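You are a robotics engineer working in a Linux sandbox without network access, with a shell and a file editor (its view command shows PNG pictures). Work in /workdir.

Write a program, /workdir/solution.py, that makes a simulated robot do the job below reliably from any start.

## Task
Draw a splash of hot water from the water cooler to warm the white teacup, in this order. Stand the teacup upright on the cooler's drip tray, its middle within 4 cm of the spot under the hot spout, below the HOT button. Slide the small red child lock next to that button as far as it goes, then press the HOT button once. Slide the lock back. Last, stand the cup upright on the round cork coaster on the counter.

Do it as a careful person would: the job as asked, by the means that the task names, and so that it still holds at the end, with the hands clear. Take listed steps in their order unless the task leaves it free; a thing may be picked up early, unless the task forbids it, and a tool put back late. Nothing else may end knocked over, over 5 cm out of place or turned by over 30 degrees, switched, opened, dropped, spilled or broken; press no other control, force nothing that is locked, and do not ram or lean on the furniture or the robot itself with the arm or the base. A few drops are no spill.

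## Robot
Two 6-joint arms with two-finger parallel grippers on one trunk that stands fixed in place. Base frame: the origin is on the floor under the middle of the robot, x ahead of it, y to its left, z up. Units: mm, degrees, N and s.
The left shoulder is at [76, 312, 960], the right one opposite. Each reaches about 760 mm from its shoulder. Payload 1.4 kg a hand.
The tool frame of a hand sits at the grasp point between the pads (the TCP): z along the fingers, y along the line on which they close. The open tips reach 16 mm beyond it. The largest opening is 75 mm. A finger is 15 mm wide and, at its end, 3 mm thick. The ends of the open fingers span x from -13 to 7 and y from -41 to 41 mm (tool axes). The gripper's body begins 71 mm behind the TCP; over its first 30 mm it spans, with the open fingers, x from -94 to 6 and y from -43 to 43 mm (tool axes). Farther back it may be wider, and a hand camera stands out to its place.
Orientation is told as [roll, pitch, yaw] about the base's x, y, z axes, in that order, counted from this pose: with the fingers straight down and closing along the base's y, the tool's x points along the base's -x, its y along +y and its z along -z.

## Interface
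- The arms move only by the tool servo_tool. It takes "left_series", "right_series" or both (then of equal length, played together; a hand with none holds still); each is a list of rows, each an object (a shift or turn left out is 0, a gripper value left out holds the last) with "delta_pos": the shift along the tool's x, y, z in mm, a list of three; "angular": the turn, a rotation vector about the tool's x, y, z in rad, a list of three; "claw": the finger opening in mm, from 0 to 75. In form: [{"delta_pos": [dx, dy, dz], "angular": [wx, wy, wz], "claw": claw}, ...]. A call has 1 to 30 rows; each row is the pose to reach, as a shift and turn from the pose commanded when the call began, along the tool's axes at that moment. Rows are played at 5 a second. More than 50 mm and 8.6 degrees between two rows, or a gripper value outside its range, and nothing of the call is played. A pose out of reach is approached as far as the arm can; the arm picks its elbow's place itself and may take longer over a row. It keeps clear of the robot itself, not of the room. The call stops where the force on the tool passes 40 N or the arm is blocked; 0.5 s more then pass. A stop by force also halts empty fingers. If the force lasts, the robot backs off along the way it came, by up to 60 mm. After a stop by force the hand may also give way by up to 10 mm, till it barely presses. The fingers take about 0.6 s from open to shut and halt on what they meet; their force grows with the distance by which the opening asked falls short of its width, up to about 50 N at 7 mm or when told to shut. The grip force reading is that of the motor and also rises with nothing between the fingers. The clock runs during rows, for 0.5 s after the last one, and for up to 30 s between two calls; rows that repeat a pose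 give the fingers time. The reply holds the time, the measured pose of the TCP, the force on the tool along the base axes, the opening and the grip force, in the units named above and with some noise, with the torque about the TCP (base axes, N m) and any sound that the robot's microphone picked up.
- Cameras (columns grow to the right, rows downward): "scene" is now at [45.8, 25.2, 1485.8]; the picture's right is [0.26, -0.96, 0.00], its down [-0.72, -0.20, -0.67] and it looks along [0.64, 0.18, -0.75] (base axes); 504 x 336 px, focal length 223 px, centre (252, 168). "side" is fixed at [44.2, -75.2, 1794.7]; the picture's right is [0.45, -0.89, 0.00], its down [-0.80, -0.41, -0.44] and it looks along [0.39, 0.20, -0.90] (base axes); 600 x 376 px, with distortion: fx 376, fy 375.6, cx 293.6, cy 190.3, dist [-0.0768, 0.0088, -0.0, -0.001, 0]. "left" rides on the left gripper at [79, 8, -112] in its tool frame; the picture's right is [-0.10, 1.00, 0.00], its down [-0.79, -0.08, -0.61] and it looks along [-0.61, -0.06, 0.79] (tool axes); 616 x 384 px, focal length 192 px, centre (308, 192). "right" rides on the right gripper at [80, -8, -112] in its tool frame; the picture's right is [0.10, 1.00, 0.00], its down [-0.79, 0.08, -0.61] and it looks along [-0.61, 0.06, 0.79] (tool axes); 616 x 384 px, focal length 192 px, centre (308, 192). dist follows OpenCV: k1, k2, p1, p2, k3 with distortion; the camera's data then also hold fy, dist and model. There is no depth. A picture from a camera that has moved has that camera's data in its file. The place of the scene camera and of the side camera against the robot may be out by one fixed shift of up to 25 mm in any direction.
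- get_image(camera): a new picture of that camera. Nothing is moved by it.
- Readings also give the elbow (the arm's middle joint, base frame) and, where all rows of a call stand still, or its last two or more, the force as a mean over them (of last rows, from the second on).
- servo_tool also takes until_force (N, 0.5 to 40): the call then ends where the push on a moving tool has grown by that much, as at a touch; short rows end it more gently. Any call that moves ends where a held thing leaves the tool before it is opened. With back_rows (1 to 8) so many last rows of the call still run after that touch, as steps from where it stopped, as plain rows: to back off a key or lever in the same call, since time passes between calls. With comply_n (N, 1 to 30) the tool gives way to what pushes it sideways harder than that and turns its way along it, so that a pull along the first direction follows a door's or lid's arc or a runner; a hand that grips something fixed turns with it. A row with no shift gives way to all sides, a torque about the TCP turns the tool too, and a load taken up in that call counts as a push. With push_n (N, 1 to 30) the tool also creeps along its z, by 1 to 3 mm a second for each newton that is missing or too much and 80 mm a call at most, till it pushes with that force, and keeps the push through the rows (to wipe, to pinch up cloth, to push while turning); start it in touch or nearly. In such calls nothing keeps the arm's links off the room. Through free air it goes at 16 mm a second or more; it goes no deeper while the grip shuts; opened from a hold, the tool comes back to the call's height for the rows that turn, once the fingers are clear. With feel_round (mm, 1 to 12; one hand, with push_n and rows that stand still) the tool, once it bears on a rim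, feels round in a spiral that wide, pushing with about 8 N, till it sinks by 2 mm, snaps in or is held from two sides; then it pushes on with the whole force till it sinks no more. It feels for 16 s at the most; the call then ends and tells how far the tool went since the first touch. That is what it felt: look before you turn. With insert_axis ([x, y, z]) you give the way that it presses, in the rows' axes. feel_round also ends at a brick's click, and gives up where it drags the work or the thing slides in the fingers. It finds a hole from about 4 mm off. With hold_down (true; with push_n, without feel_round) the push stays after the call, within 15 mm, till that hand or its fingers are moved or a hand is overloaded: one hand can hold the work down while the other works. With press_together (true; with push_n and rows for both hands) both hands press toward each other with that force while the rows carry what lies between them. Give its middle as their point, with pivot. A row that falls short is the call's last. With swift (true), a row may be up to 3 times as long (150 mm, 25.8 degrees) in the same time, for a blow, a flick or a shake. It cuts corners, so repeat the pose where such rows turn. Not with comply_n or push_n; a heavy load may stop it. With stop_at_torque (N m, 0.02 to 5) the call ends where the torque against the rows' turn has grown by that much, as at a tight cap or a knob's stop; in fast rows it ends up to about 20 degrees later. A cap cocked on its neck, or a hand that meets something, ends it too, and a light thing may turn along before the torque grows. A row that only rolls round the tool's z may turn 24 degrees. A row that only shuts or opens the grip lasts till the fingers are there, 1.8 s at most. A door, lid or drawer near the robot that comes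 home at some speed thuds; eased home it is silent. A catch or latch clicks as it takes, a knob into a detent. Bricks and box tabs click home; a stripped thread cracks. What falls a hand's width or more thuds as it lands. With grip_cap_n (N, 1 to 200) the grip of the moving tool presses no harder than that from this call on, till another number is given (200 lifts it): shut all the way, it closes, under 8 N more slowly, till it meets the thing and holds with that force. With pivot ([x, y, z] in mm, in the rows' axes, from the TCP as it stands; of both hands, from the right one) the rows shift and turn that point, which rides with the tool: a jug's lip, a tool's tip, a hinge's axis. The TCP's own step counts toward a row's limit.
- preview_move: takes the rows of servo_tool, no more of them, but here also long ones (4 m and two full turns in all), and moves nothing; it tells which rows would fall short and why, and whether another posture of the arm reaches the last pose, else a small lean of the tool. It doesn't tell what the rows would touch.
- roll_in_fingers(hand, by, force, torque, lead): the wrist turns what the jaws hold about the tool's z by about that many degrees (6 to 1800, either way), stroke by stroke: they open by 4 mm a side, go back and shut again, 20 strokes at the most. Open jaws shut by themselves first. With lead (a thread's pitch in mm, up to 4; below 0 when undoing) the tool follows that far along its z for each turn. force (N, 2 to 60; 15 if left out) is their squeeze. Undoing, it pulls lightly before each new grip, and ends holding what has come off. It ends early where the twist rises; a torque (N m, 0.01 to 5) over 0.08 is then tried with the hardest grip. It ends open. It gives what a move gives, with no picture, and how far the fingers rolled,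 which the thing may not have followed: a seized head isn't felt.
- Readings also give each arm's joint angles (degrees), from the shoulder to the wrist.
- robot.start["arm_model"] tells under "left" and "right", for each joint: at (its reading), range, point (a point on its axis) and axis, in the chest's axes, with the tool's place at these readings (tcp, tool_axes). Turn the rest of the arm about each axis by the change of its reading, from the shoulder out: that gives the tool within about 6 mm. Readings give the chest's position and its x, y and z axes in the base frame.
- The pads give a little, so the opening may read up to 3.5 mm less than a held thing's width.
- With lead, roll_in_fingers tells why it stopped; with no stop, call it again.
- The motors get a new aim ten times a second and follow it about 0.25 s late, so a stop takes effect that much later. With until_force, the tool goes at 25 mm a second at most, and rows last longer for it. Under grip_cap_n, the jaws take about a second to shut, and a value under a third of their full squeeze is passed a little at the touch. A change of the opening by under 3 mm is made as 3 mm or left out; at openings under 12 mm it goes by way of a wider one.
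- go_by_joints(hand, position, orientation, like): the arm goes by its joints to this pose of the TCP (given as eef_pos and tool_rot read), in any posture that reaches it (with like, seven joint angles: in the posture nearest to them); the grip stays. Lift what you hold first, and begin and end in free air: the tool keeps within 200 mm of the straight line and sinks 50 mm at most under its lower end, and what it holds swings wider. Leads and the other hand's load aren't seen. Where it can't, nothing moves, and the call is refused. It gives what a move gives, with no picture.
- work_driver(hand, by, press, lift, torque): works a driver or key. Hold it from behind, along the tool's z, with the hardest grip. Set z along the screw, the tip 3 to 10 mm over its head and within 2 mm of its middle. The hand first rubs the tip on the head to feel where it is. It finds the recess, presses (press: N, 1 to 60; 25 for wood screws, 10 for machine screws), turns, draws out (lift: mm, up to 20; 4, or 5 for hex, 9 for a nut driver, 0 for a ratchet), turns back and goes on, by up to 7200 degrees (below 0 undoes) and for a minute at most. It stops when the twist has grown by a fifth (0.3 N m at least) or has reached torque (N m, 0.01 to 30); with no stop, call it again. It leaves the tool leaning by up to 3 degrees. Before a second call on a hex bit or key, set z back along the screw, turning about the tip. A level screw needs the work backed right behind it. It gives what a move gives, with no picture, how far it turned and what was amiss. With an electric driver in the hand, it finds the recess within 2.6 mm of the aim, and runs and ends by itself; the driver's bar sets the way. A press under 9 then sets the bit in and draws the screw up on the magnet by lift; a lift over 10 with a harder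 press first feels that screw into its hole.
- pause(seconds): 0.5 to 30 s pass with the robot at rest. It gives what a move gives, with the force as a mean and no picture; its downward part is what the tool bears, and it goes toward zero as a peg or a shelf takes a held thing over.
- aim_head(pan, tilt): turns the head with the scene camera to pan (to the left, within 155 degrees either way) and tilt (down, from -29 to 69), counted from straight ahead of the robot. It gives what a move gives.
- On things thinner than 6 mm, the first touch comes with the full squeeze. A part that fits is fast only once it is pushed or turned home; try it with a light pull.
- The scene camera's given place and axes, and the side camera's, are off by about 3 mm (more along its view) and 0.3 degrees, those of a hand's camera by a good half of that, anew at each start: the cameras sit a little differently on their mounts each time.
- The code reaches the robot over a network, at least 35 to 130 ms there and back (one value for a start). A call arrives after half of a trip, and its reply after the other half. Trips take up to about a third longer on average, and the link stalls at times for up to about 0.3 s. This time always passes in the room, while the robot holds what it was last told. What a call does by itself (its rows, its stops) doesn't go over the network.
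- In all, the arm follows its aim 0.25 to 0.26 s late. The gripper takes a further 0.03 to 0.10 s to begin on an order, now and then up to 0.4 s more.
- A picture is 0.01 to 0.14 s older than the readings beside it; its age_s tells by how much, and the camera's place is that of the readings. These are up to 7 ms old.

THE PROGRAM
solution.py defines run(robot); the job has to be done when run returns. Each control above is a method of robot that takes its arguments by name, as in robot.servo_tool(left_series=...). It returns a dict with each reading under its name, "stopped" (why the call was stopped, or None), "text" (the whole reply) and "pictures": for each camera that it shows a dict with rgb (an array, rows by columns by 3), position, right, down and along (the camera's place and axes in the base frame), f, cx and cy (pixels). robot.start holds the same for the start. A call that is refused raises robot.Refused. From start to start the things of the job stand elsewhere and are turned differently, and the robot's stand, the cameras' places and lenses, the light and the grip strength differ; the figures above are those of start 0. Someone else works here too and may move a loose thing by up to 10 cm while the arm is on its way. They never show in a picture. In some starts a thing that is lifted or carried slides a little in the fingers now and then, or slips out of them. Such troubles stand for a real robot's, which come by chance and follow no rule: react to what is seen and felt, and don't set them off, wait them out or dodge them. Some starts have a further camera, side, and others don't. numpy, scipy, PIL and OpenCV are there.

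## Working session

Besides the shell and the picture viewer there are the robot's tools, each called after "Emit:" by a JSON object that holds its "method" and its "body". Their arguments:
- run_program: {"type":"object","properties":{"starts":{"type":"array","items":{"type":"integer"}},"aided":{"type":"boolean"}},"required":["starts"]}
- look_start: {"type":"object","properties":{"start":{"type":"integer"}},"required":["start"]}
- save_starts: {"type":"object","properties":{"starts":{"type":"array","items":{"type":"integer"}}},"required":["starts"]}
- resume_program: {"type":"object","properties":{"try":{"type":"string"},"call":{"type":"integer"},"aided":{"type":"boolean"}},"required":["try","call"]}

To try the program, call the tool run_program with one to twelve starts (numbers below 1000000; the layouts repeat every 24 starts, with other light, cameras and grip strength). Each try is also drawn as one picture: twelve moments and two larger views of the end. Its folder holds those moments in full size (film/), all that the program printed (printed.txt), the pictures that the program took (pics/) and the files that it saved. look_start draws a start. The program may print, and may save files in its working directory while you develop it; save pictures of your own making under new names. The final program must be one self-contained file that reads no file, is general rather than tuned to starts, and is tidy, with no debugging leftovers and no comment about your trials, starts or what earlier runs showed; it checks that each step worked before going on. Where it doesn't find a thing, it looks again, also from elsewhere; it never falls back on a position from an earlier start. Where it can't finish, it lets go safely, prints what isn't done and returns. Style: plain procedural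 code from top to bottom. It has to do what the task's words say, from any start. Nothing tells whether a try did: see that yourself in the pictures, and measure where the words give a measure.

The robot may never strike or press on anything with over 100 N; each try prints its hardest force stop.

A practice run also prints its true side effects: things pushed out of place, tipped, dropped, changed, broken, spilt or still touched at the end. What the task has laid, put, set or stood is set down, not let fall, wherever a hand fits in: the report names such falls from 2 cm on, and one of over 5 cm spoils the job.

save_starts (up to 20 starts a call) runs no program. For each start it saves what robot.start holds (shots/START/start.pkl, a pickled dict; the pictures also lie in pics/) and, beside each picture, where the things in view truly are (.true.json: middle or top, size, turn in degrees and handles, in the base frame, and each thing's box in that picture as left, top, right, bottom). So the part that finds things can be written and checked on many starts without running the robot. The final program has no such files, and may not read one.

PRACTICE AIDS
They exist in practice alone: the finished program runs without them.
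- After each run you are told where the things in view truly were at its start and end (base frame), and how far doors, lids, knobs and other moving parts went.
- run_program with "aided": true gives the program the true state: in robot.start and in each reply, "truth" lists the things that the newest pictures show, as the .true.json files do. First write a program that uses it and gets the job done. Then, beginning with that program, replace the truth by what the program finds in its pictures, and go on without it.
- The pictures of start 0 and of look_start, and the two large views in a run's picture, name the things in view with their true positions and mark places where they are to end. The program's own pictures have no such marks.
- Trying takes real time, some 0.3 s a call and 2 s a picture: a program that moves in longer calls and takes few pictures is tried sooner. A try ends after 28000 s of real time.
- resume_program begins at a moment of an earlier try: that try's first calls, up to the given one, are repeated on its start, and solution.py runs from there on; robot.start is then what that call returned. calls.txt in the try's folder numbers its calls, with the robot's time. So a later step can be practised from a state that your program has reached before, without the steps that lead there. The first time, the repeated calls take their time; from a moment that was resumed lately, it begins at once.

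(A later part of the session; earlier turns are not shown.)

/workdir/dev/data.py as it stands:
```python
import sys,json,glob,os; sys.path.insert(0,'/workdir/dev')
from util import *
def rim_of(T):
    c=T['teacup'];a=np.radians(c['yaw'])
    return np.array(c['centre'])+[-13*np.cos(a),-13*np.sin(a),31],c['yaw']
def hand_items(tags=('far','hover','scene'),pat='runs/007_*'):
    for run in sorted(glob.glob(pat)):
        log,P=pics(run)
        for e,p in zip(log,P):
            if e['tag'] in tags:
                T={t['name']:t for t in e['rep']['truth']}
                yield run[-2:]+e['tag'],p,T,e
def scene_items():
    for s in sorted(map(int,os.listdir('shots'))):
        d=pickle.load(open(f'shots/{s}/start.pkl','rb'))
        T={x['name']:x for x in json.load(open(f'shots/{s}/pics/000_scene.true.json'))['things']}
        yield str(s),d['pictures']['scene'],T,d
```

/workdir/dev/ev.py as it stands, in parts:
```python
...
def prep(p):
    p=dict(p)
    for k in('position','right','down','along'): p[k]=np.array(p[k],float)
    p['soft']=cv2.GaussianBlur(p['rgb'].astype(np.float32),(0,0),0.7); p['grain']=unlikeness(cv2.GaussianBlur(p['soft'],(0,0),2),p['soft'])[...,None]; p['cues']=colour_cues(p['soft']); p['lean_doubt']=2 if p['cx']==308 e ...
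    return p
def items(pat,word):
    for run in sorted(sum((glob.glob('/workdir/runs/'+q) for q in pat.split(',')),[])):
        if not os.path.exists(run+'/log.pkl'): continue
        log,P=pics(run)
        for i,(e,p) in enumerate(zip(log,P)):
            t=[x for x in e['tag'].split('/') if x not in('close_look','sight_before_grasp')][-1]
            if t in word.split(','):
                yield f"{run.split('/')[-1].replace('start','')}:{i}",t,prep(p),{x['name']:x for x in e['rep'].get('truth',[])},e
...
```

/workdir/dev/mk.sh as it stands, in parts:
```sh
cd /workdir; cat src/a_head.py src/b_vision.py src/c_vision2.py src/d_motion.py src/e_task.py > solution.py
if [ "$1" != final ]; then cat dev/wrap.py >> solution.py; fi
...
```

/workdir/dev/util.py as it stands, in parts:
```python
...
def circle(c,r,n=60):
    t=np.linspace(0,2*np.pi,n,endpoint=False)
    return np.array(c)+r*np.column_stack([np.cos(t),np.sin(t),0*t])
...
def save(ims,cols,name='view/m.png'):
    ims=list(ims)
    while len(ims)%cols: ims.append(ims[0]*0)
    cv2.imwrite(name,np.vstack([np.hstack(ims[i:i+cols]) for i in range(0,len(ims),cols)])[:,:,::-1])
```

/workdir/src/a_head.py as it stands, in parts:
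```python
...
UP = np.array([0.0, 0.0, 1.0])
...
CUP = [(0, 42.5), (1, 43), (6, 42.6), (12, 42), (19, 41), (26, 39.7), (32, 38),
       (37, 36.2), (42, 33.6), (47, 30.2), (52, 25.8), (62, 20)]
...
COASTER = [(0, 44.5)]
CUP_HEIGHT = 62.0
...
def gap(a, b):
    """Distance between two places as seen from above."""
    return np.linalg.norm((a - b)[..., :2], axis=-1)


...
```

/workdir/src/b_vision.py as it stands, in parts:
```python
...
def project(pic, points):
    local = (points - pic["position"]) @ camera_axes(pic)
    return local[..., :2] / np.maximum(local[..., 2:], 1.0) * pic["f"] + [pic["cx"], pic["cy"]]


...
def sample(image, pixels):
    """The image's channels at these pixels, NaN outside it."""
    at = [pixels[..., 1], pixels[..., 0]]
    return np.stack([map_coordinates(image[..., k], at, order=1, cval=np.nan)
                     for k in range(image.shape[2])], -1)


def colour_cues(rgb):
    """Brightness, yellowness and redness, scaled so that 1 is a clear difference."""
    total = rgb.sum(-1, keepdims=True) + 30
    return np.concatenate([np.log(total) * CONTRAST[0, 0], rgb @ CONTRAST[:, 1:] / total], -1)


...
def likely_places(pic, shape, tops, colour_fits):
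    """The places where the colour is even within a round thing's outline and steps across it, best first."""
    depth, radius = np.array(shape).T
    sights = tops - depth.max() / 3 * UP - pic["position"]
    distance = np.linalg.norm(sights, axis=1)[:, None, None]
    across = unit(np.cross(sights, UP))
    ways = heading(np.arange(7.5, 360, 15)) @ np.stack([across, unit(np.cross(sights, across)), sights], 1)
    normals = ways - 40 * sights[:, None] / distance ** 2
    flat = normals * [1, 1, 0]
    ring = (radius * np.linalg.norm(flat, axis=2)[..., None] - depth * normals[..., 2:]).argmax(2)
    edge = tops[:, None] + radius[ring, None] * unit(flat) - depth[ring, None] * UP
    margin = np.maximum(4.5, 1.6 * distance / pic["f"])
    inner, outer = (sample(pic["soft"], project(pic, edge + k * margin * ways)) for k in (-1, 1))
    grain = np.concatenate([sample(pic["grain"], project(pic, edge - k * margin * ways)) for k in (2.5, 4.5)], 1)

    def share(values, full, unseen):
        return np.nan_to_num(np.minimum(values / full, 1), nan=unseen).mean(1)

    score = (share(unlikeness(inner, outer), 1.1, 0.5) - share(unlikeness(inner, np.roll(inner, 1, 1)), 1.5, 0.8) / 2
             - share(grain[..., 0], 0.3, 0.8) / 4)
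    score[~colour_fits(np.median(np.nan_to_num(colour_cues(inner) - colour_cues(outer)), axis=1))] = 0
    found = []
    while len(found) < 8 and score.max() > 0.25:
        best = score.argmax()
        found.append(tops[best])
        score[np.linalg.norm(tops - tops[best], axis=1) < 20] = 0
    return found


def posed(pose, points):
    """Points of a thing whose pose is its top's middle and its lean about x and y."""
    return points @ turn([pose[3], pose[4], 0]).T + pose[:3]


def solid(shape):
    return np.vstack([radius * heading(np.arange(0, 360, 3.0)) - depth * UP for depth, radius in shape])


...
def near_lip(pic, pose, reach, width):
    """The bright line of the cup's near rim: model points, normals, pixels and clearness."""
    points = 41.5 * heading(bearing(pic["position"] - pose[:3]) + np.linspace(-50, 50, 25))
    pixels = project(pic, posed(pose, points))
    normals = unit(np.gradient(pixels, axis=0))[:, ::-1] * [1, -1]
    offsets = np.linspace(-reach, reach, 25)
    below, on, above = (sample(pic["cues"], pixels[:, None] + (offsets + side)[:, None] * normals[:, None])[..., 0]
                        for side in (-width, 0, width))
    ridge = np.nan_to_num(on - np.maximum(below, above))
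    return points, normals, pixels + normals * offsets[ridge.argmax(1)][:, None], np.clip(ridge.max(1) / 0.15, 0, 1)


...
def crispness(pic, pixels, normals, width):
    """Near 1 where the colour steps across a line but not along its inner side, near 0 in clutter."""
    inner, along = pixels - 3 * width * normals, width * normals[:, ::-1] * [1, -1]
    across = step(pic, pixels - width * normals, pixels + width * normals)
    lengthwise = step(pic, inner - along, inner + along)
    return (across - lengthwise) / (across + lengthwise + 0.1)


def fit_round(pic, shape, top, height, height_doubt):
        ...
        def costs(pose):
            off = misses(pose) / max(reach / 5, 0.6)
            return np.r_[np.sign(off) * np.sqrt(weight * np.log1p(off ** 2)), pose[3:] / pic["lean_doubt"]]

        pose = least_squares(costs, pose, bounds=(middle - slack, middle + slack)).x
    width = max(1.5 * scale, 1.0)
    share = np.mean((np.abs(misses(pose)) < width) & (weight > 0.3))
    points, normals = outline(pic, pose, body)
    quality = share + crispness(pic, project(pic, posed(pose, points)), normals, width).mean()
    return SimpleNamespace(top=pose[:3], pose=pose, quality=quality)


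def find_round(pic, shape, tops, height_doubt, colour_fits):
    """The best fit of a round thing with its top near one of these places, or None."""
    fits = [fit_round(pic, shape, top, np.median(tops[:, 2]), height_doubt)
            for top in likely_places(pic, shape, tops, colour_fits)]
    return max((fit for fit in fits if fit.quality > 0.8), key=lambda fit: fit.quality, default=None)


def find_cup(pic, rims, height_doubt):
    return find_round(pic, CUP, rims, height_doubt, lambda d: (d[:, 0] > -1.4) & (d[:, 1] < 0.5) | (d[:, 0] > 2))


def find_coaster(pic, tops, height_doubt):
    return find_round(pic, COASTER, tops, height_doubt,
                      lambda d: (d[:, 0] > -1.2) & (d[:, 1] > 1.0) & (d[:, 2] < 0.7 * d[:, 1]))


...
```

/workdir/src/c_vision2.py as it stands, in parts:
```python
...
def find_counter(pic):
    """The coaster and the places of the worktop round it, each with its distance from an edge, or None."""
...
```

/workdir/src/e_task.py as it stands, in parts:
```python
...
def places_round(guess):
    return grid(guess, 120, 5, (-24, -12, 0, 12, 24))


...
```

```bash
cd /workdir && ls; ls runs | tail -20; cat dev/ev.py; cat dev/an.py; cat runs/016_start87/printed.txt
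```

```text
dev
pics
ref.pkl
runs
shots
solution.py
src
src_bak2
start0
summ.py
view
014_start52
014_start53
014_start54
014_start55
015_start80
015_start81
015_start82
015_start83
015_start84
015_start85
016_start86
016_start87
016_start88
016_start89
016_start90
016_start91
016_start92
016_start93
016_start94
016_start95
import sys; sys.path.insert(0,'/workdir/dev')
from data import *
import time
exec(''.join(open(f).read() for f in sorted(glob.glob('/workdir/src/*.py'))))
np.set_printoptions(precision=1,suppress=True,linewidth=170)
def prep(p):
    p=dict(p)
    for k in('position','right','down','along'): p[k]=np.array(p[k],float)
    p['soft']=cv2.GaussianBlur(p['rgb'].astype(np.float32),(0,0),0.7); p['grain']=unlikeness(cv2.GaussianBlur(p['soft'],(0,0),2),p['soft'])[...,None]; p['cues']=colour_cues(p['soft']); p['lean_doubt']=2 if p['cx']==308 else 0.05
    return p
def items(pat,word):
    for run in sorted(sum((glob.glob('/workdir/runs/'+q) for q in pat.split(',')),[])):
        if not os.path.exists(run+'/log.pkl'): continue
        log,P=pics(run)
        for i,(e,p) in enumerate(zip(log,P)):
            t=[x for x in e['tag'].split('/') if x not in('close_look','sight_before_grasp')][-1]
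            if t in word.split(','):
                yield f"{run.split('/')[-1].replace('start','')}:{i}",t,prep(p),{x['name']:x for x in e['rep'].get('truth',[])},e
def crop(p,c,size=260,mm=190):
    s=size/(mm*p['f']/np.linalg.norm(c-p['position']));u=project(p,c);k=-s if p['cx']==308 else s
    A=np.array([[k,0,size/2-k*u[0]],[0,k,size/2-k*u[1]]])
    return cv2.warpAffine(p['rgb'],A,(size,size),flags=cv2.INTER_CUBIC),lambda uv:uv@A[:,:2].T+A[:,2]
import sys,pickle,glob,numpy as np
np.set_printoptions(precision=0,suppress=True,linewidth=170)
for run in sorted(sum((glob.glob('runs/'+q) for q in sys.argv[1].split(',')),[])):
    C=pickle.load(open(run+'/calls.pkl','rb'));L=pickle.load(open(run+'/log.pkl','rb'));o=[]
    def T(rep): return {t['name']:t for t in rep.get('truth',[])}
    for e in L:
        t=T(e['rep'])
        if e['tag'].endswith('cup_to_tray/close_look') and 'found' in e and 'teacup' in t:
            o.append(f"tray {np.array(t['teacup']['centre'])[:2]-t['tray under the hot spout']['top'][:2]}")
    tilt=max([T(c['rep']).get('teacup',{}).get('tilt',0) for c in C]+[0])
    F=[(round(np.linalg.norm(c['rep'][h+'_contact_force'])),c['tag'].split('/')[-3:][0]) for c in C if c['name']=='servo_tool' for h in('left','right') if h+'_series' in c['kw']]
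    G=[]
    for c in C:
        if c['tag'].endswith('close_on_cup/grip'):
            h=[k for k in c['kw'] if 'series' in k][0].split('_')[0];G.append(f"{h[0]}{c['rep'][h+'_opening']:.0f}")
    q=[e['found']['quality'] for e in L if 'found' in e]
    print(run[5:],*o,'tilt',tilt,'F',max(F),'grips',*G,'minq %.2f'%min(q),'looks',sum('close_look' in e['tag'] for e in L),'/',len(q),'panel',sum('panel' in e['tag'] for e in L),'heard',[c['rep']['heard'] for c in C if c['rep'].get('heard') and c['rep']['heard']!='click' and c['rep']['heard']!=['click']][:3])
Trouble: the cup does not stand in the middle of the coaster.
Done: the cup stands on the coaster with its splash of hot water.
```

```bash
cd /workdir && cat > dev/q87.py <<'EOF'
import sys; sys.path.insert(0,'/workdir/dev')
from ev import *
from PIL import Image
ims=[]
for name,t,p,T,e in items('015*,016*','cup_to_coaster'):
    if 'found' in e and e['found']['what']=='the cup':
        pose=e['found']['pose']; foot=posed(pose,-CUP_HEIGHT*UP)
        u=find_coaster(p,places_round(foot),40)
        print(name,'foot',foot,'under',None if u is None else (u.top,round(u.quality,2),round(gap(u.top,foot),1)),'earlier',last.round(0),round(gap(last,foot),1))
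        if name.startswith('016_87'):
            im=p['rgb'].copy()
            im=cv2.resize(im,None,fx=2,fy=2)
            for q in project(p,posed(pose,solid(CUP)[::5])): cv2.circle(im,tuple((q*2).astype(int)),1,(0,255,0),-1)
            if u is not None:
                for q in project(p,posed(u.pose,solid(COASTER))): cv2.circle(im,tuple((q*2).astype(int)),1,(255,0,0),-1)
            ims.append(im)
    elif 'found' in e: last=e['found']['pose'][:3]
Image.fromarray(np.vstack(ims)).save('view/m.png')
EOF
python dev/q87.py
```

```text
015_80:21 foot [584.3 423.1 936.9] under (array([579.9, 423.2, 936.9]), np.float64(0.87), np.float64(4.4)) earlier [580. 424. 936.] 4.9
015_81:23 foot [527.2 357.7 904.2] under (array([516.5, 356.6, 904.8]), np.float64(0.97), np.float64(10.7)) earlier [519. 357. 907.] 8.4
015_82:20 foot [402.  468.3 918.7] under (array([395. , 466. , 919.7]), np.float64(0.91), np.float64(7.4)) earlier [399. 469. 920.] 3.3
015_83:21 foot [592.1 509.4 921.9] under None earlier [595. 510. 921.] 3.0
015_84:19 foot [507.  320.  931.9] under (array([500.3, 315.9, 931.2]), np.float64(0.91), np.float64(7.9)) earlier [500. 318. 930.] 7.3
015_85:20 foot [428.5 437.8 909.2] under (array([417.2, 439.8, 910. ]), np.float64(0.91), np.float64(11.5)) earlier [420. 441. 910.] 8.9
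016_86:24 foot [496.9 395.1 941.1] under None earlier [490. 399. 940.] 8.0
016_87:20 foot [461.9 510.9 905.4] under (array([561.9, 400.1, 945.4]), np.float64(1.43), np.float64(149.3)) earlier [464. 510. 907.] 2.5
016_87:27 foot [466.1 512.  904.9] under (array([461.3, 510.1, 904.9]), np.float64(0.9), np.float64(5.2)) earlier [463. 510. 907.] 3.9
016_88:19 foot [541.2 446.6 910.2] under None earlier [538. 447. 912.] 3.2
016_89:20 foot [494.5 345.3 935.6] under (array([747. , 247.8, 895.6]), np.float64(0.87), np.float64(270.7)) earlier [489. 343. 935.] 5.7
016_90:19 foot [533.8 427.  924.4] under (array([531.2, 423.7, 925. ]), np.float64(0.84), np.float64(4.2)) earlier [530. 425. 925.] 4.1
016_91:20 foot [429.8 415.6 920.4] under (array([425.5, 413.8, 920.4]), np.float64(0.94), np.float64(4.7)) earlier [427. 414. 920.] 2.9
016_92:18 foot [ 607.8 -141.3  924.8] under (array([ 593.4, -138.4,  927.4]), np.float64(0.99), np.float64(14.7)) earlier [ 597. -141.  926.] 10.7
016_93:19 foot [535.  421.1 932.1] under (array([535.3, 416.8, 931.5]), np.float64(0.81), np.float64(4.4)) earlier [535. 418. 930.] 3.3
016_94:19 foot [530.5 454.1 931.9] under (array([586.1, 390.2, 967.3]), np.float64(0.82), np.float64(84.8)) earlier [529. 448. 933.] 6.1
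```

View /workdir/view/m.png

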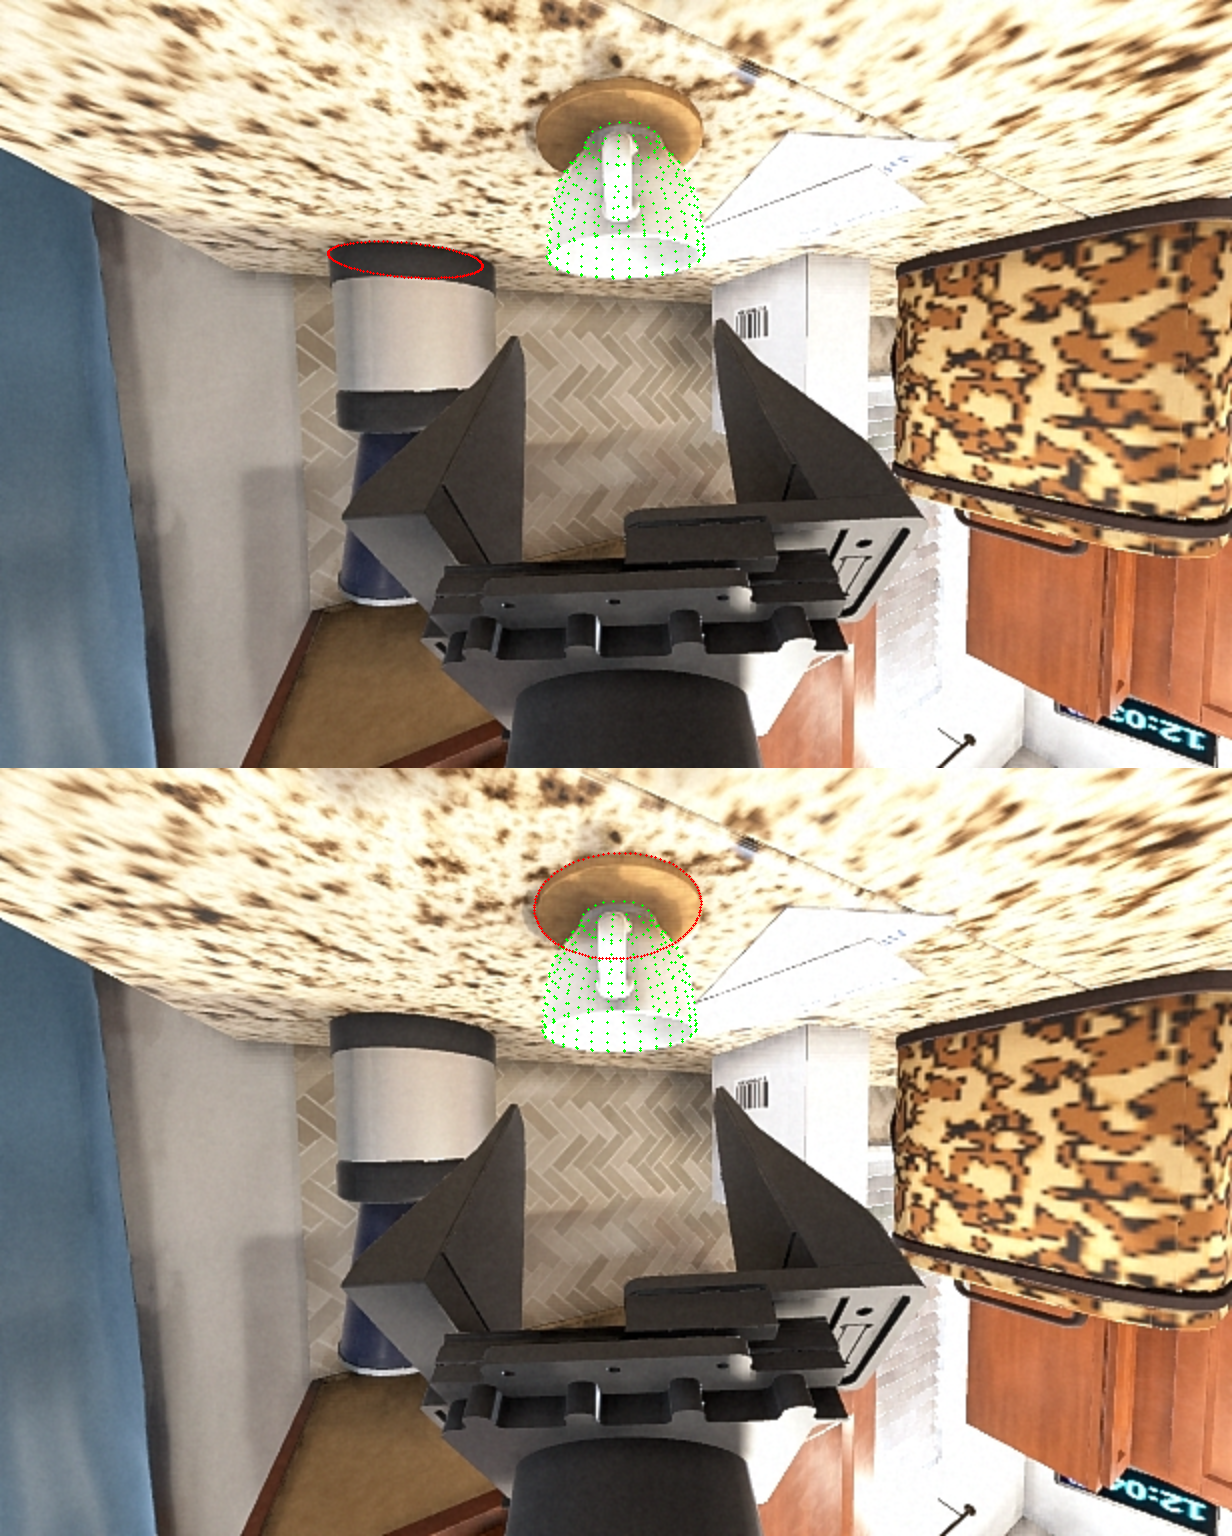

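```bash
cd /workdir && rm -rf src_bak3 && cp -r src src_bak3 && python - <<'EOF'
import re
def sub(path, old, new):
    s=open(path).read()
    assert s.count(old)==1,(path,old,s.count(old))
    open(path,'w').write(s.replace(old,new))
b='src/b_vision.py'
sub(b,'''    quality = share + crispness(pic, project(pic, posed(pose, points)), normals, width).mean()
    return SimpleNamespace(top=pose[:3], pose=pose, quality=quality)
''','''    pixels = project(pic, posed(pose, points))
    inner, outer = (sample(pic["cues"], pixels + k * width * normals) for k in (-3, 3))
    return SimpleNamespace(top=pose[:3], pose=pose, quality=share + crispness(pic, pixels, normals, width).mean(),
                           contrast=np.median(np.nan_to_num(inner - outer), axis=0))
''')
sub(b,'''    return max((fit for fit in fits if fit.quality > 0.8), key=lambda fit: fit.quality, default=None)


def find_cup(pic, rims, height_doubt):
    return find_round(pic, CUP, rims, height_doubt, lambda d: (d[:, 0] > -1.4) & (d[:, 1] < 0.5) | (d[:, 0] > 2))


def find_coaster(pic, tops, height_doubt):
    return find_round(pic, COASTER, tops, height_doubt,
                      lambda d: (d[:, 0] > -1.2) & (d[:, 1] > 1.0) & (d[:, 2] < 0.7 * d[:, 1]))
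''','''    return max((fit for fit in fits if fit.quality > 0.8 and colour_fits(*fit.contrast)),
               key=lambda fit: fit.quality, default=None)


def find_cup(pic, rims, height_doubt):
    return find_round(pic, CUP, rims, height_doubt,
                      lambda bright, yellow, red: (bright > -1.4) & (yellow < 0.5) | (bright > 2))


def find_coaster(pic, tops, height_doubt):
    return find_round(pic, COASTER, tops, height_doubt,
                      lambda bright, yellow, red: (bright > -1.2) & (yellow > 1.0) & (red < 0.7 * yellow))
''')
sub(b,'''colour_fits(np.median(np.nan_to_num(colour_cues(inner) - colour_cues(outer)), axis=1))]''','''colour_fits(*np.median(np.nan_to_num(colour_cues(inner) - colour_cues(outer)), axis=1).T)]''')
EOF
cat dev/ts.py; echo ------; cat dev/tc2.py; echo -----; cat dev/tk.py; echo ----; cat dev/data.py; nproc
```

```text
import sys; sys.path.insert(0,'/workdir/dev')
from ev import *
np.set_printoptions(precision=2)
def src():
    if sys.argv[1]=='shots':
        for n,p,T,d in scene_items(): yield n,prep(p),T
    else:
        for n,t,p,T,e in items(sys.argv[1],'search_room'):
            if e['cam']=='scene' and 'survey' in e['tag']: yield n,p,T
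rows=[]
for n,p,T in src():
    t0=time.time();c=find_counter(p);top=np.array(T['cork coaster']['centre']) if 'cork coaster' in T else np.zeros(3)
    fits=p['fits'];fk=max([f.quality for f in fits if gap(f.top,top)>45],default=0);tk=max([f.quality for f in fits if gap(f.top,top)<45],default=0)
    if c is None or gap(c.coaster,top)>45: print(n,'COASTER',c and c.coaster,top,round(tk,2),round(fk,2));continue
    rim=rim_of(T)[0] if 'teacup' in T else np.zeros(3);reach=np.minimum(gap(c.places,np.array([60,300,0])),gap(c.places,np.array([60,-300,0])))<720
    cup=find_cup(p,c.places[reach]+62*UP,.1);fits=p['fits']
    fc=max([f.quality for f in fits if gap(f.top,rim)>45],default=0);tc=max([f.quality for f in fits if gap(f.top,rim)<45],default=0)
    on=rim[2]>900
    if on and (cup is None or gap(cup.top,rim)>45): print(n,'CUP',cup and cup.top,rim,round(tc,2),round(fc,2))
    rows.append((tk,fk,tc if on else 9,fc,time.time()-t0))
R=np.array(rows);print(len(R),'coaster true',np.sort(R[:,0])[:6],'false',np.sort(R[:,1])[-6:]);print('cup true',np.sort(R[:,2])[:6],'false',np.sort(R[:,3])[-6:],'t',R[:,4].mean())
------
import sys; sys.path.insert(0,'/workdir/dev')
from ev import *
REF=pickle.load(open('ref.pkl','rb'));rng=np.random.default_rng(int(sys.argv[2]))
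out=[];np.set_printoptions(precision=2)
for n,t,p,T,e in items(sys.argv[1],'inspect_cup,take_handle,turn_cup,cup_to_tray,cup_to_coaster'):
    if n not in REF: continue
    ref=REF[n];t0=time.time()
    c=find_cup(p,grid(ref[:3]+rng.uniform(-1,1,3)*[20,20,15],70,5,(-24,-12,0,12,24)),40)
    dt=time.time()-t0
    false=[f for f in p['fits'] if np.linalg.norm(f.top-ref[:3])>25]
    fs=max([(f.share+f.score,f.share,f.score) for f in false],default=(0,0,0))
    out.append((np.linalg.norm(c.top-ref[:3]) if c else 99,n[2:],t,(c.share,c.score) if c else (0,0),fs[1:],np.linalg.norm(c.pose[3:]-ref[3:]) if c else 0,dt))
out.sort(reverse=True)
for o in out[:8]: print(f'{o[0]:.1f}',o[1],o[2],np.array(o[3]),np.array(o[4]),f'lean {o[5]:.1f}')
print('true',np.sort([sum(o[3]) for o in out])[:8],np.sort([o[3][0] for o in out])[:8]);print('false',np.sort([sum(o[4]) for o in out])[-8:],np.sort([o[4][0] for o in out])[-8:]);print('lean',[(o[1],round(o[5])) for o in sorted(out,key=lambda o:-o[5])[:6]],'t',np.mean([o[6] for o in out]))
-----
import sys; sys.path.insert(0,'/workdir/dev')
from ev import *
REF=pickle.load(open('ref.pkl','rb'));ims=[]
for n,t,p,T,e in items(sys.argv[1],'cup_to_coaster'):
    top=np.array(T['cork coaster']['centre'])+3*UP
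    if n in REF: print('    cup',n,posed(REF[n],-62*UP)-top,'true',rim_of(T)[0][:2]-top[:2],REF[n][3:]);continue
    c=find_coaster(p,grid(top,110,5,(-24,-12,0,12,24)),40)
    print(n,c.top-top,c.pose[3:],round(c.quality,2),np.round([f.quality for f in p['fits'] if np.linalg.norm(f.top-c.top)>15],2))
    im,f=crop(p,c.top,250,110)
    dots(im,f(project(p,posed(c.pose,outline(p,c.pose,solid(COASTER))[0])))[::2],(255,0,0),1)
    ims.append(im[50:200])
save(ims,6)
----
import sys,json,glob,os; sys.path.insert(0,'/workdir/dev')
from util import *
def rim_of(T):
    c=T['teacup'];a=np.radians(c['yaw'])
    return np.array(c['centre'])+[-13*np.cos(a),-13*np.sin(a),31],c['yaw']
def hand_items(tags=('far','hover','scene'),pat='runs/007_*'):
    for run in sorted(glob.glob(pat)):
        log,P=pics(run)
        for e,p in zip(log,P):
            if e['tag'] in tags:
                T={t['name']:t for t in e['rep']['truth']}
                yield run[-2:]+e['tag'],p,T,e
def scene_items():
    for s in sorted(map(int,os.listdir('shots'))):
        d=pickle.load(open(f'shots/{s}/start.pkl','rb'))
        T={x['name']:x for x in json.load(open(f'shots/{s}/pics/000_scene.true.json'))['things']}
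        yield str(s),d['pictures']['scene'],T,d
2
```

```bash
cd /workdir && cat > dev/reg.py <<'EOF'
import sys; sys.path.insert(0,'/workdir/dev')
from ev import *
np.set_printoptions(precision=1)
rng=np.random.default_rng(0); C={'the cup':[],'the coaster':[]}
for n,t,p,T,e in items(sys.argv[1],'inspect_cup,take_handle,turn_cup,cup_to_tray,cup_to_coaster,sight_coaster'):
    if 'found' not in e: continue
    f=e['found']; fn=find_cup if f['what']=='the cup' else find_coaster
    c=fn(p,places_round(f['pose'][:3]+rng.uniform(-1,1,3)*[15,15,8]),40)
    if c is None or np.linalg.norm(c.top-f['pose'][:3])>4: print('DIFF',n,t,f['what'],f['pose'],round(f['quality'],2),c and (c.top,round(c.quality,2),c.contrast))
    else: C[f['what']].append((n,c.contrast,f['pose'][2]))
for k,v in C.items():
    A=np.array([x[1] for x in v]);print(k,len(v))
    if k=='the cup':
        for i in np.argsort(A[:,0])[:5]: print('  dark',v[i])
        for i in np.argsort(-A[:,1])[:6]: print('  yellow',v[i])
    else: print(A)
EOF
cat > dev/regs.py <<'EOF'
import sys; sys.path.insert(0,'/workdir/dev')
from ev import *
K=[];U=[]
for n,p,T,d in scene_items():
    p=prep(p);c=find_counter(p);top=np.array(T['cork coaster']['centre']) if 'cork coaster' in T else np.zeros(3)
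    if c is None or gap(c.coaster,top)>45: print(n,'COASTER',c and c.coaster,top);continue
    K.append(find_coaster(p,c.places+6*UP,.1).contrast)
    rim=rim_of(T)[0] if 'teacup' in T else np.zeros(3);reach=np.minimum(gap(c.places,np.array([60,300,0])),gap(c.places,np.array([60,-300,0])))<720
    cup=find_cup(p,c.places[reach]+62*UP,.1)
    if cup is None or gap(cup.top,rim)>45: print(n,'CUP',cup and cup.top,rim)
    else: U.append(cup.contrast)
K=np.array(K);U=np.array(U);print(len(K),len(U))
print('coaster bright',np.sort(K[:,0])[:5],'yellow',np.sort(K[:,1])[:5],'red/yellow',np.sort(K[:,2]/K[:,1])[-5:].round(2).tolist())
print('cup bright',np.sort(U[:,0])[:5],'yellowest',U[np.argsort(-U[:,1])[:5]])
EOF
(timeout 560 python dev/reg.py '015*,016*' > /tmp/reg.txt 2>&1 &) ; timeout 560 python dev/regs.py; sleep 20; cat /tmp/reg.txt
```

```text
24 24
coaster bright [-0.4 -0.4 -0.4 -0.3 -0.3] yellow [2.3 2.6 2.9 3.1 3.1] red/yellow [0.23, 0.25, 0.27, 0.27, 0.29]
cup bright [0.1 0.2 0.2 0.2 0.2] yellowest [[ 0.2 -1.5 -0.4]
 [ 0.2 -1.5 -0.4]
 [ 0.2 -1.5 -0.4]
 [ 0.2 -1.7 -0.5]
 [ 0.2 -1.7 -0.4]]
```

```bash
cd /workdir && sleep 60; cat /tmp/reg.txt; pgrep -f reg.py; ls shots | tr '\n' ' '
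```

```text
DIFF 015_81:11 cup_to_tray the cup [ 582.3 -184.3  652.6   -0.2    1.7] 1.4 (array([ 578.9, -184.2,  655.5]), np.float64(1.44), array([ 4.6, -0.4, -0.4]))
DIFF 016_87:7 cup_to_tray the cup [ 585.  -180.7  664.8    0.2   -0.9] 1.45 (array([ 582.3, -180.7,  668.2]), np.float64(1.37), array([ 4.5,  0.1, -0.3]))
DIFF 016_89:15 take_handle the cup [ 573.4 -237.   664.5   -1.2    4. ] 1.44 (array([ 577.4, -237.1,  661.7]), np.float64(1.4), array([ 4.4, -0.5, -0.4]))
DIFF 016_90:7 cup_to_tray the cup [ 583.3 -188.4  675.7    3.    -3.6] 1.47 (array([ 580. , -188.5,  679.8]), np.float64(1.33), array([ 4.5, -0.5, -0.4]))
DIFF 016_95:29 inspect_cup the cup [547.4 407.9 922.8  -0.2   2. ] 1.1 None
DIFF 016_95:31 inspect_cup the cup [551.2 406.  923.1   0.6   1.3] 1.05 None
DIFF 016_95:33 inspect_cup the cup [549.7 411.9 923.1  -0.4   2.1] 1.05 None
DIFF 016_95:36 turn_cup the cup [552.9 403.2 921.2  -0.4   1.5] 1.15 None
DIFF 016_95:40 inspect_cup the cup [412.4 300.  953.   -4.7  -1.6] 0.86 (array([403.3, 297.4, 961.4]), np.float64(0.89), array([ 0.4, -0.8, -0.3]))
the cup 148
  dark ('016_91:7', array([-0.1, -1. , -0.2]), np.float64(959.4475558118361))
  dark ('016_88:6', array([-0.1, -1.1, -0.3]), np.float64(994.1435525504613))
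  dark ('016_89:7', array([-0. , -1.3, -0.3]), np.float64(973.1135847189317))
  dark ('015_84:6', array([-0. , -1.4, -0.4]), np.float64(990.4549709155756))
  dark ('016_86:10', array([-0. , -1.2, -0.3]), np.float64(984.3884075584203))
  yellow ('015_85:7', array([ 4.2,  0.2, -0.1]), np.float64(668.9428266851954))
  yellow ('015_85:14', array([ 4.3,  0.1, -0.2]), np.float64(668.2477399719879))
  yellow ('016_94:14', array([ 4.4,  0.1, -0.2]), np.float64(679.8384072668769))
  yellow ('016_94:7', array([ 4.6,  0.1, -0.3]), np.float64(676.6686821163579))
  yellow ('015_80:8', array([ 4.7, -0. , -0.2]), np.float64(651.7511449773324))
  yellow ('016_87:14', array([ 4.4, -0. , -0.3]), np.float64(665.7239349369349))
the coaster 16
[[ 0.   3.3  1.2]
 [ 0.3  2.5  0.6]
 [-0.2  3.2  1. ]
 [ 0.2  2.7  0.7]
 [ 0.3  2.9  1. ]
 [-0.1  2.5  0.8]
 [-0.2  3.6  1.2]
 [-0.3  3.4  1.5]
 [-0.2  3.3  1.4]
 [-0.1  3.3  1.1]
 [ 0.2  2.9  1. ]
 [-0.8  3.8  1.8]
 [ 0.3  2.4  0.5]
 [-0.   3.1  0.7]
 [-0.6  3.5  1.6]
 [-0.8  3.3  1.6]]
0 1 10 11 12 13 14 15 16 17 18 19 2 20 21 22 23 3 4 5 6 7 8 9 
```

```bash
cd /workdir && cat > dev/zz.py <<'EOF'
import sys,pickle,glob,numpy as np
for run in sorted(sum((glob.glob('runs/'+q) for q in sys.argv[1].split(',')),[])):
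    L=pickle.load(open(run+'/log.pkl','rb'));o=[]
    for e in L:
        if 'found' in e and e['found']['place'][2]>800:
            f=e['found'];t=[x for x in e['tag'].split('/') if x not in('close_look','sight_before_grasp')][-1]
            nominal=916 if 'coaster' in f['what'] else 978 if t=='cup_to_coaster' else 972
            o.append(f"{e['cam'][0]}{t[:2]}{f['place'][2]-nominal:+.0f}")
    print(run[9:],*o)
EOF
python dev/zz.py '015*,016*'; cat dev/calls.py; python dev/calls.py 016_start88 20 60 | cut -c1-200
```

```text
start80 lin+6 ltu+8 lin+7 rta-5 lin+6 lta+5 lcu+16 lcu+14
start81 lin+3 ltu-0 lin+3 ltu-5 lin+3 lin+2 rta+1 lin+3 lta-4 lcu-7 lcu-8
start82 lin+4 lin+5 ltu+1 lin+5 rta+10 lin+6 lta-1 lcu+3 lcu+2
start83 lin+7 lin+7 ltu+3 lin+7 rta+6 lin+6 lta+0 lcu+5 lcu+5
start84 lin+8 ltu+8 lin+9 rta+14 lin+9 lta+6 lcu+12 lcu+11
start85 lin-1 ltu-1 lin+3 rta+11 lin+2 lta-2 lcu-4 lcu-5
start86 lin+7 ltu+10 lin+9 ltu+8 lin+8 rta+10 lin+9 lta+9 lcu+20 lcu+18
start87 lin-1 ltu-3 lin+1 rta+5 lin+2 lta-7 lcu-7 lcu-8 lin+6 lta-3 lcu-6 lcu-9
start88 lin+3 ltu+1 lin+5 rta+16 lin+4 lta-1 lcu-3 lcu-4
start89 lin+14 ltu+7 lin+9 rta+1 lin+10 lta+6 lcu+14 lcu+13
start90 lin+7 ltu+7 lin+7 rta+19 lin+8 lta+2 lcu+7 lcu+6
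start91 lin+3 ltu+1 lin+4 rta-8 lin+3 lta-2 lcu+4 lcu+3
start92 rin+7 rtu+7 rin+6 rta+5 rcu+8 rcu+6
start93 lin+10 ltu+10 lin+10 rta-4 lin+10 lta+5 lcu+11 lcu+12
start94 lin+9 ltu+10 lin+9 rta+14 lin+10 lta+3 lcu+13 lcu+12
start95 lin+4 ltu+1 lin+6 rta-2 lin+5 lta-1 lin-49 lin-49 lin-49 ltu-51 lin-20
import sys,pickle,numpy as np
C=pickle.load(open(sys.argv[1]+'/calls.pkl','rb'));a,b=int(sys.argv[2]),int(sys.argv[3]) if len(sys.argv)>3 else 10**6
if a<0:a+=len(C)
for i,c in enumerate(C):
    if not a<=i+1<=b: continue
    r=c['rep'];t='/'.join(c['tag'].split('/')[-2:])
    if c['name']!='servo_tool': print(i+1,c['name'],t);continue
    h=[k for k in c['kw'] if 'series' in k][0].split('_')[0]
    print(i+1,h[0],t,*np.round(r[h+'_eef_pos'],1),'F',*np.round(r[h+'_contact_force']).astype(int),'o',r[h+'_opening'],r.get('heard') or '',(r['stopped'] or '')[:90])Traceback (most recent call last):
  File "/workdir/dev/calls.py", line 2, in <module>
    C=pickle.load(open(sys.argv[1]+'/calls.pkl','rb'));a,b=int(sys.argv[2]),int(sys.argv[3]) if len(sys.argv)>3 else 10**6
                  ~~~~^^^^^^^^^^^^^^^^^^^^^^^^^^^^^^^
FileNotFoundError: [Errno 2] No such file or directory: '016_start88/calls.pkl'
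```

```bash
cd /workdir && python dev/calls.py runs/016_start88 1 400 | awk '/close_on_cup/{c=22} c&&c--' | cut -c1-150
```

```text
29 l close_on_cup/grip 285.3 292.2 964.9 F 2 0 2 o 4.2  
30 l turn_cup/move 279.3 293.6 994.4 F -3 1 -4 o 4.2  
31 l turn_cup/move 410.7 315.5 1004.9 F -5 0 -5 o 4.2  
32 l set_down/move 409.7 312.5 993.4 F 4 1 1 o 4.2  
33 l set_down/nudge 409.4 312.7 983.5 F 4 1 2 o 4.2  
34 l feel/nudge 409.9 312.0 980.5 F 4 2 0 o 4.2  
35 l feel/nudge 409.7 312.3 978.1 F 2 1 0 o 4.2  
36 l feel/nudge 409.6 312.1 973.8 F 2 1 1 o 4.2  
37 l feel/nudge 409.2 312.2 971.0 F 2 0 0 o 4.2  
38 l feel/nudge 409.6 312.9 968.9 F 2 0 0 o 4.2  
39 l feel/nudge 409.8 313.1 967.5 F 4 1 4 o 4.2  
40 l feel/nudge 410.4 312.7 967.0 F 5 3 5 o 4.2  
41 l feel/nudge 410.0 312.6 967.1 F 5 2 5 o 4.2  
42 l feel/nudge 410.0 312.5 967.0 F 7 2 7 o 4.2  
43 l feel/nudge 409.6 312.4 967.1 F -3 0 1 o 4.2  
44 l set_down/grip 408.7 311.8 966.4 F -2 -1 -1 o 44.1  
45 l turn_cup/move 406.8 311.7 1031.5 F -5 -1 -3 o 44.1  
46 l close_look/move 379.4 287.7 1055.4 F -1 1 -3 o 44.1  
47 get_image inspect_cup/close_look
48 l park/move 380.3 287.6 1051.5 F 5 -1 4 o 44.1  
49 l park/move 211.9 517.2 1047.6 F -1 -3 -5 o 44.1  
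50 r swing_toward/move 347.7 -288.2 1057.8 F -2 -2 -2 o 0.0  
60 r close_on_cup/grip 348.7 253.1 962.5 F -2 -4 -1 o 16.3  
61 r take_handle/move 344.5 245.3 967.3 F -5 -6 -3 o 16.3  
62 r fetch_from_counter/move 345.1 245.8 996.0 F -4 -9 -5 o 16.3  
63 r pass_cooler/move 345.3 -160.2 994.1 F 2 4 2 o 16.3  
64 r pass_cooler/move 381.2 -173.4 784.6 F -1 -1 4 o 16.3  
65 r pass_cooler/move 413.6 -175.1 682.3 F -1 1 4 o 16.3  
66 r set_down/move 527.2 -168.3 676.5 F -4 0 2 o 16.3  
67 r set_down/move 524.0 -170.2 669.6 F 0 1 -2 o 16.3  
68 r set_down/nudge 523.2 -170.4 661.0 F -2 0 3 o 16.3  
69 r feel/nudge 523.1 -170.6 657.3 F -4 0 3 o 16.3  
70 r feel/nudge 523.2 -170.5 654.0 F -2 0 1 o 16.3  
71 r feel/nudge 523.1 -170.7 651.4 F -2 0 1 o 16.3  
72 r feel/nudge 523.0 -170.7 648.1 F -2 0 2 o 16.3  
73 r feel/nudge 524.3 -170.0 645.7 F -2 1 1 o 16.3  
74 r feel/nudge 525.2 -169.6 644.9 F -1 0 3 o 16.3  
75 r feel/nudge 526.7 -169.6 644.4 F -2 0 3 o 16.3  
76 r feel/nudge 528.0 -169.0 643.9 F -1 1 3 o 16.3  
77 r feel/nudge 528.4 -168.5 643.6 F 1 1 2 o 16.3  
78 r feel/nudge 527.4 -168.2 644.4 F 4 1 -3 o 16.3  
79 r set_down/grip 526.4 -169.2 643.7 F 1 1 -2 o 56.4  
80 r leave_cup/move 491.5 -174.1 665.5 F 2 0 -4 o 56.4  
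81 r leave_cup/grip 491.8 -174.0 665.7 F 2 0 -3 o 75.0  
187 r close_on_cup/grip 521.7 -168.5 646.9 F -2 0 2 o 10.8  
188 r take_handle/move 510.9 -171.9 651.2 F 2 2 -6 o 10.8  
189 r pass_cooler/move 406.3 -176.9 674.6 F 1 0 -5 o 10.8  
190 r pass_cooler/move 376.3 -176.0 784.1 F 3 1 -7 o 10.8  
191 r pass_cooler/move 338.3 -169.8 1001.0 F 1 0 -6 o 10.8  
192 r cup_to_transfer_spot/move 340.9 252.0 1016.1 F -3 -12 -6 o 10.8  
193 r set_down/move 332.5 257.5 966.0 F 5 12 2 o 10.8  
194 r set_down/move 329.5 254.4 966.3 F 5 15 1 o 10.8  
195 r set_down/move 328.9 253.8 966.7 F -1 -3 -5 o 10.8  
196 r set_down/move 328.9 255.1 976.3 F 4 10 -1 o 10.8  
197 r set_down/nudge 330.3 255.1 967.8 F 4 14 0 o 10.8  
198 r feel/nudge 329.6 255.9 966.3 F 3 7 1 o 10.8  
199 r feel/nudge 330.3 255.9 964.9 F 1 1 -3 o 10.8  
200 r feel/nudge 330.9 256.8 964.9 F 3 9 1 o 10.8  
201 r feel/nudge 330.9 256.4 964.6 F 2 9 0 o 10.8  
202 r feel/nudge 330.8 256.4 964.5 F 0 -2 -5 o 10.8  
203 r set_down/grip 332.6 260.0 975.1 F 0 0 -2 o 50.9  
204 r leave_cup/move 307.5 237.8 977.1 F 4 11 2 o 50.9  
205 r leave_cup/grip 307.4 236.8 976.1 F 2 6 2 o 74.9  
206 r cup_to_transfer_spot/move 310.8 240.5 1037.5 F -4 -13 -6 o 74.9  
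207 l park/move 214.7 520.9 1050.1 F -1 0 -1 o 44.1  
208 r park/move 199.7 4.0 1049.6 F 0 1 0 o 74.9  
223 l close_on_cup/grip 343.0 250.7 947.7 F 0 -1 2 o 11.0  
224 l take_handle/move 334.8 251.1 954.7 F -3 3 -5 o 11.0  
225 l fetch_from_counter/move 334.0 250.9 979.0 F -1 3 -6 o 11.0  
226 l close_look/move 484.5 442.3 1007.1 F -8 -3 -6 o 11.0  
227 l close_look/move 489.7 444.6 1008.4 F -8 -2 -6 o 11.0  
228 get_image cup_to_coaster/close_look
229 l set_down/move 491.8 432.9 981.7 F 1 2 0 o 11.0  
230 l set_down/move 489.3 431.5 974.9 F 2 1 0 o 11.0  
231 l set_down/move 488.1 430.2 972.6 F 2 2 0 o 11.0  
232 l set_down/move 488.3 429.0 972.8 F 1 0 -3 o 11.0  
233 l set_down/move 488.0 429.0 976.8 F 1 1 -4 o 11.0  
234 l set_down/nudge 488.2 428.9 974.0 F 6 1 1 o 11.0  
235 l feel/nudge 487.2 429.1 971.0 F -2 -1 -1 o 11.0  
236 l feel/nudge 487.7 428.7 970.2 F 1 1 0 o 11.0  
237 l feel/nudge 488.1 428.9 969.7 F 0 1 0 o 11.0  
238 l feel/nudge 488.6 428.8 966.9 F 0 1 1 o 11.0  
239 l feel/nudge 488.6 428.8 963.4 F -1 0 -1 o 11.0  
240 l feel/nudge 488.1 429.1 960.0 F 1 0 1 o 11.0  
241 l feel/nudge 489.1 428.9 957.6 F 0 1 1 o 11.0  
242 l feel/nudge 488.2 428.8 953.9 F 0 0 0 o 11.0  
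243 l feel/nudge 488.5 428.9 951.6 F 0 0 0 o 11.0  
244 l feel/nudge 489.0 428.9 949.8 F 0 0 2 o 11.0  
```

```bash
cd /workdir && python dev/an.py '014*,015*,016*' | cut -c1-170; python dev/calls.py runs/016_start95 1 2000 | grep -n -B6 -A2 "left the tool" | cut -c1-170
```

```text
200-200 r take_handle/grip 480.9 -182.6 682.5 F 0 1 -2 o 55.1  
201-201 r take_handle/move 531.7 -168.1 653.7 F -3 0 4 o 55.1  
202-202 r take_handle/move 527.7 -171.7 644.4 F -3 0 3 o 55.1  
203-203 r take_handle/move 540.7 -171.1 638.0 F -4 0 4 o 55.1  
204-204 r close_on_cup/grip 540.0 -172.1 636.2 F -3 0 4 o 11.0  
205-205 r take_handle/move 528.5 -176.3 640.1 F 3 1 -7 o 11.0  
206:206 r pass_cooler/move 436.0 -181.8 672.0 F 0 0 -1 o 0.0  stopped in row 6 (right hand): the held thing left the tool; the commanded pose is now the
207-207 l withdraw/grip 215.2 521.6 1050.1 F 0 0 0 o 69.0  
208-208 l park/move 215.2 521.6 1050.1 F 1 1 0 o 69.0  
--
278-278 l take_handle/grip 290.2 237.1 1033.7 F 0 0 0 o 55.1  
279-279 l take_handle/move 294.1 239.8 953.4 F 0 0 3 o 55.1  
280-280 l take_handle/move 308.6 250.0 947.8 F -1 -2 2 o 55.1  
281-281 l close_on_cup/grip 309.1 249.4 946.2 F 0 -3 2 o 11.0  
282-282 l take_handle/move 300.5 251.2 957.7 F 0 2 -5 o 11.0  
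283-283 l fetch_from_counter/move 300.5 250.6 979.6 F 1 1 -5 o 11.0  
284:284 l close_look/move 467.1 369.8 1021.0 F 0 0 0 o 0.0  stopped in row 8 (left hand): the held thing left the tool; the commanded pose is now the 
285-285 l withdraw/grip 467.1 369.6 1021.0 F 0 1 0 o 24.9  
286-286 l withdraw/move 466.7 369.2 1031.1 F -3 0 -4 o 24.9  Traceback (most recent call last):
  File "/workdir/dev/an.py", line 17, in <module>
    print(run[5:],*o,'tilt',tilt,'F',max(F),'grips',*G,'minq %.2f'%min(q),'looks',sum('close_look' in e['tag'] for e in L),'/',len(q),'panel',sum('panel' in e['tag'] for e in L),'heard',[c['rep']['heard'] for c in C if c['rep'].get('heard') and c['rep']['heard']!='click' and c['rep']['heard']!=['click']][:3])
                                                                   ~~~^^^
ValueError: min() iterable argument is empty
```

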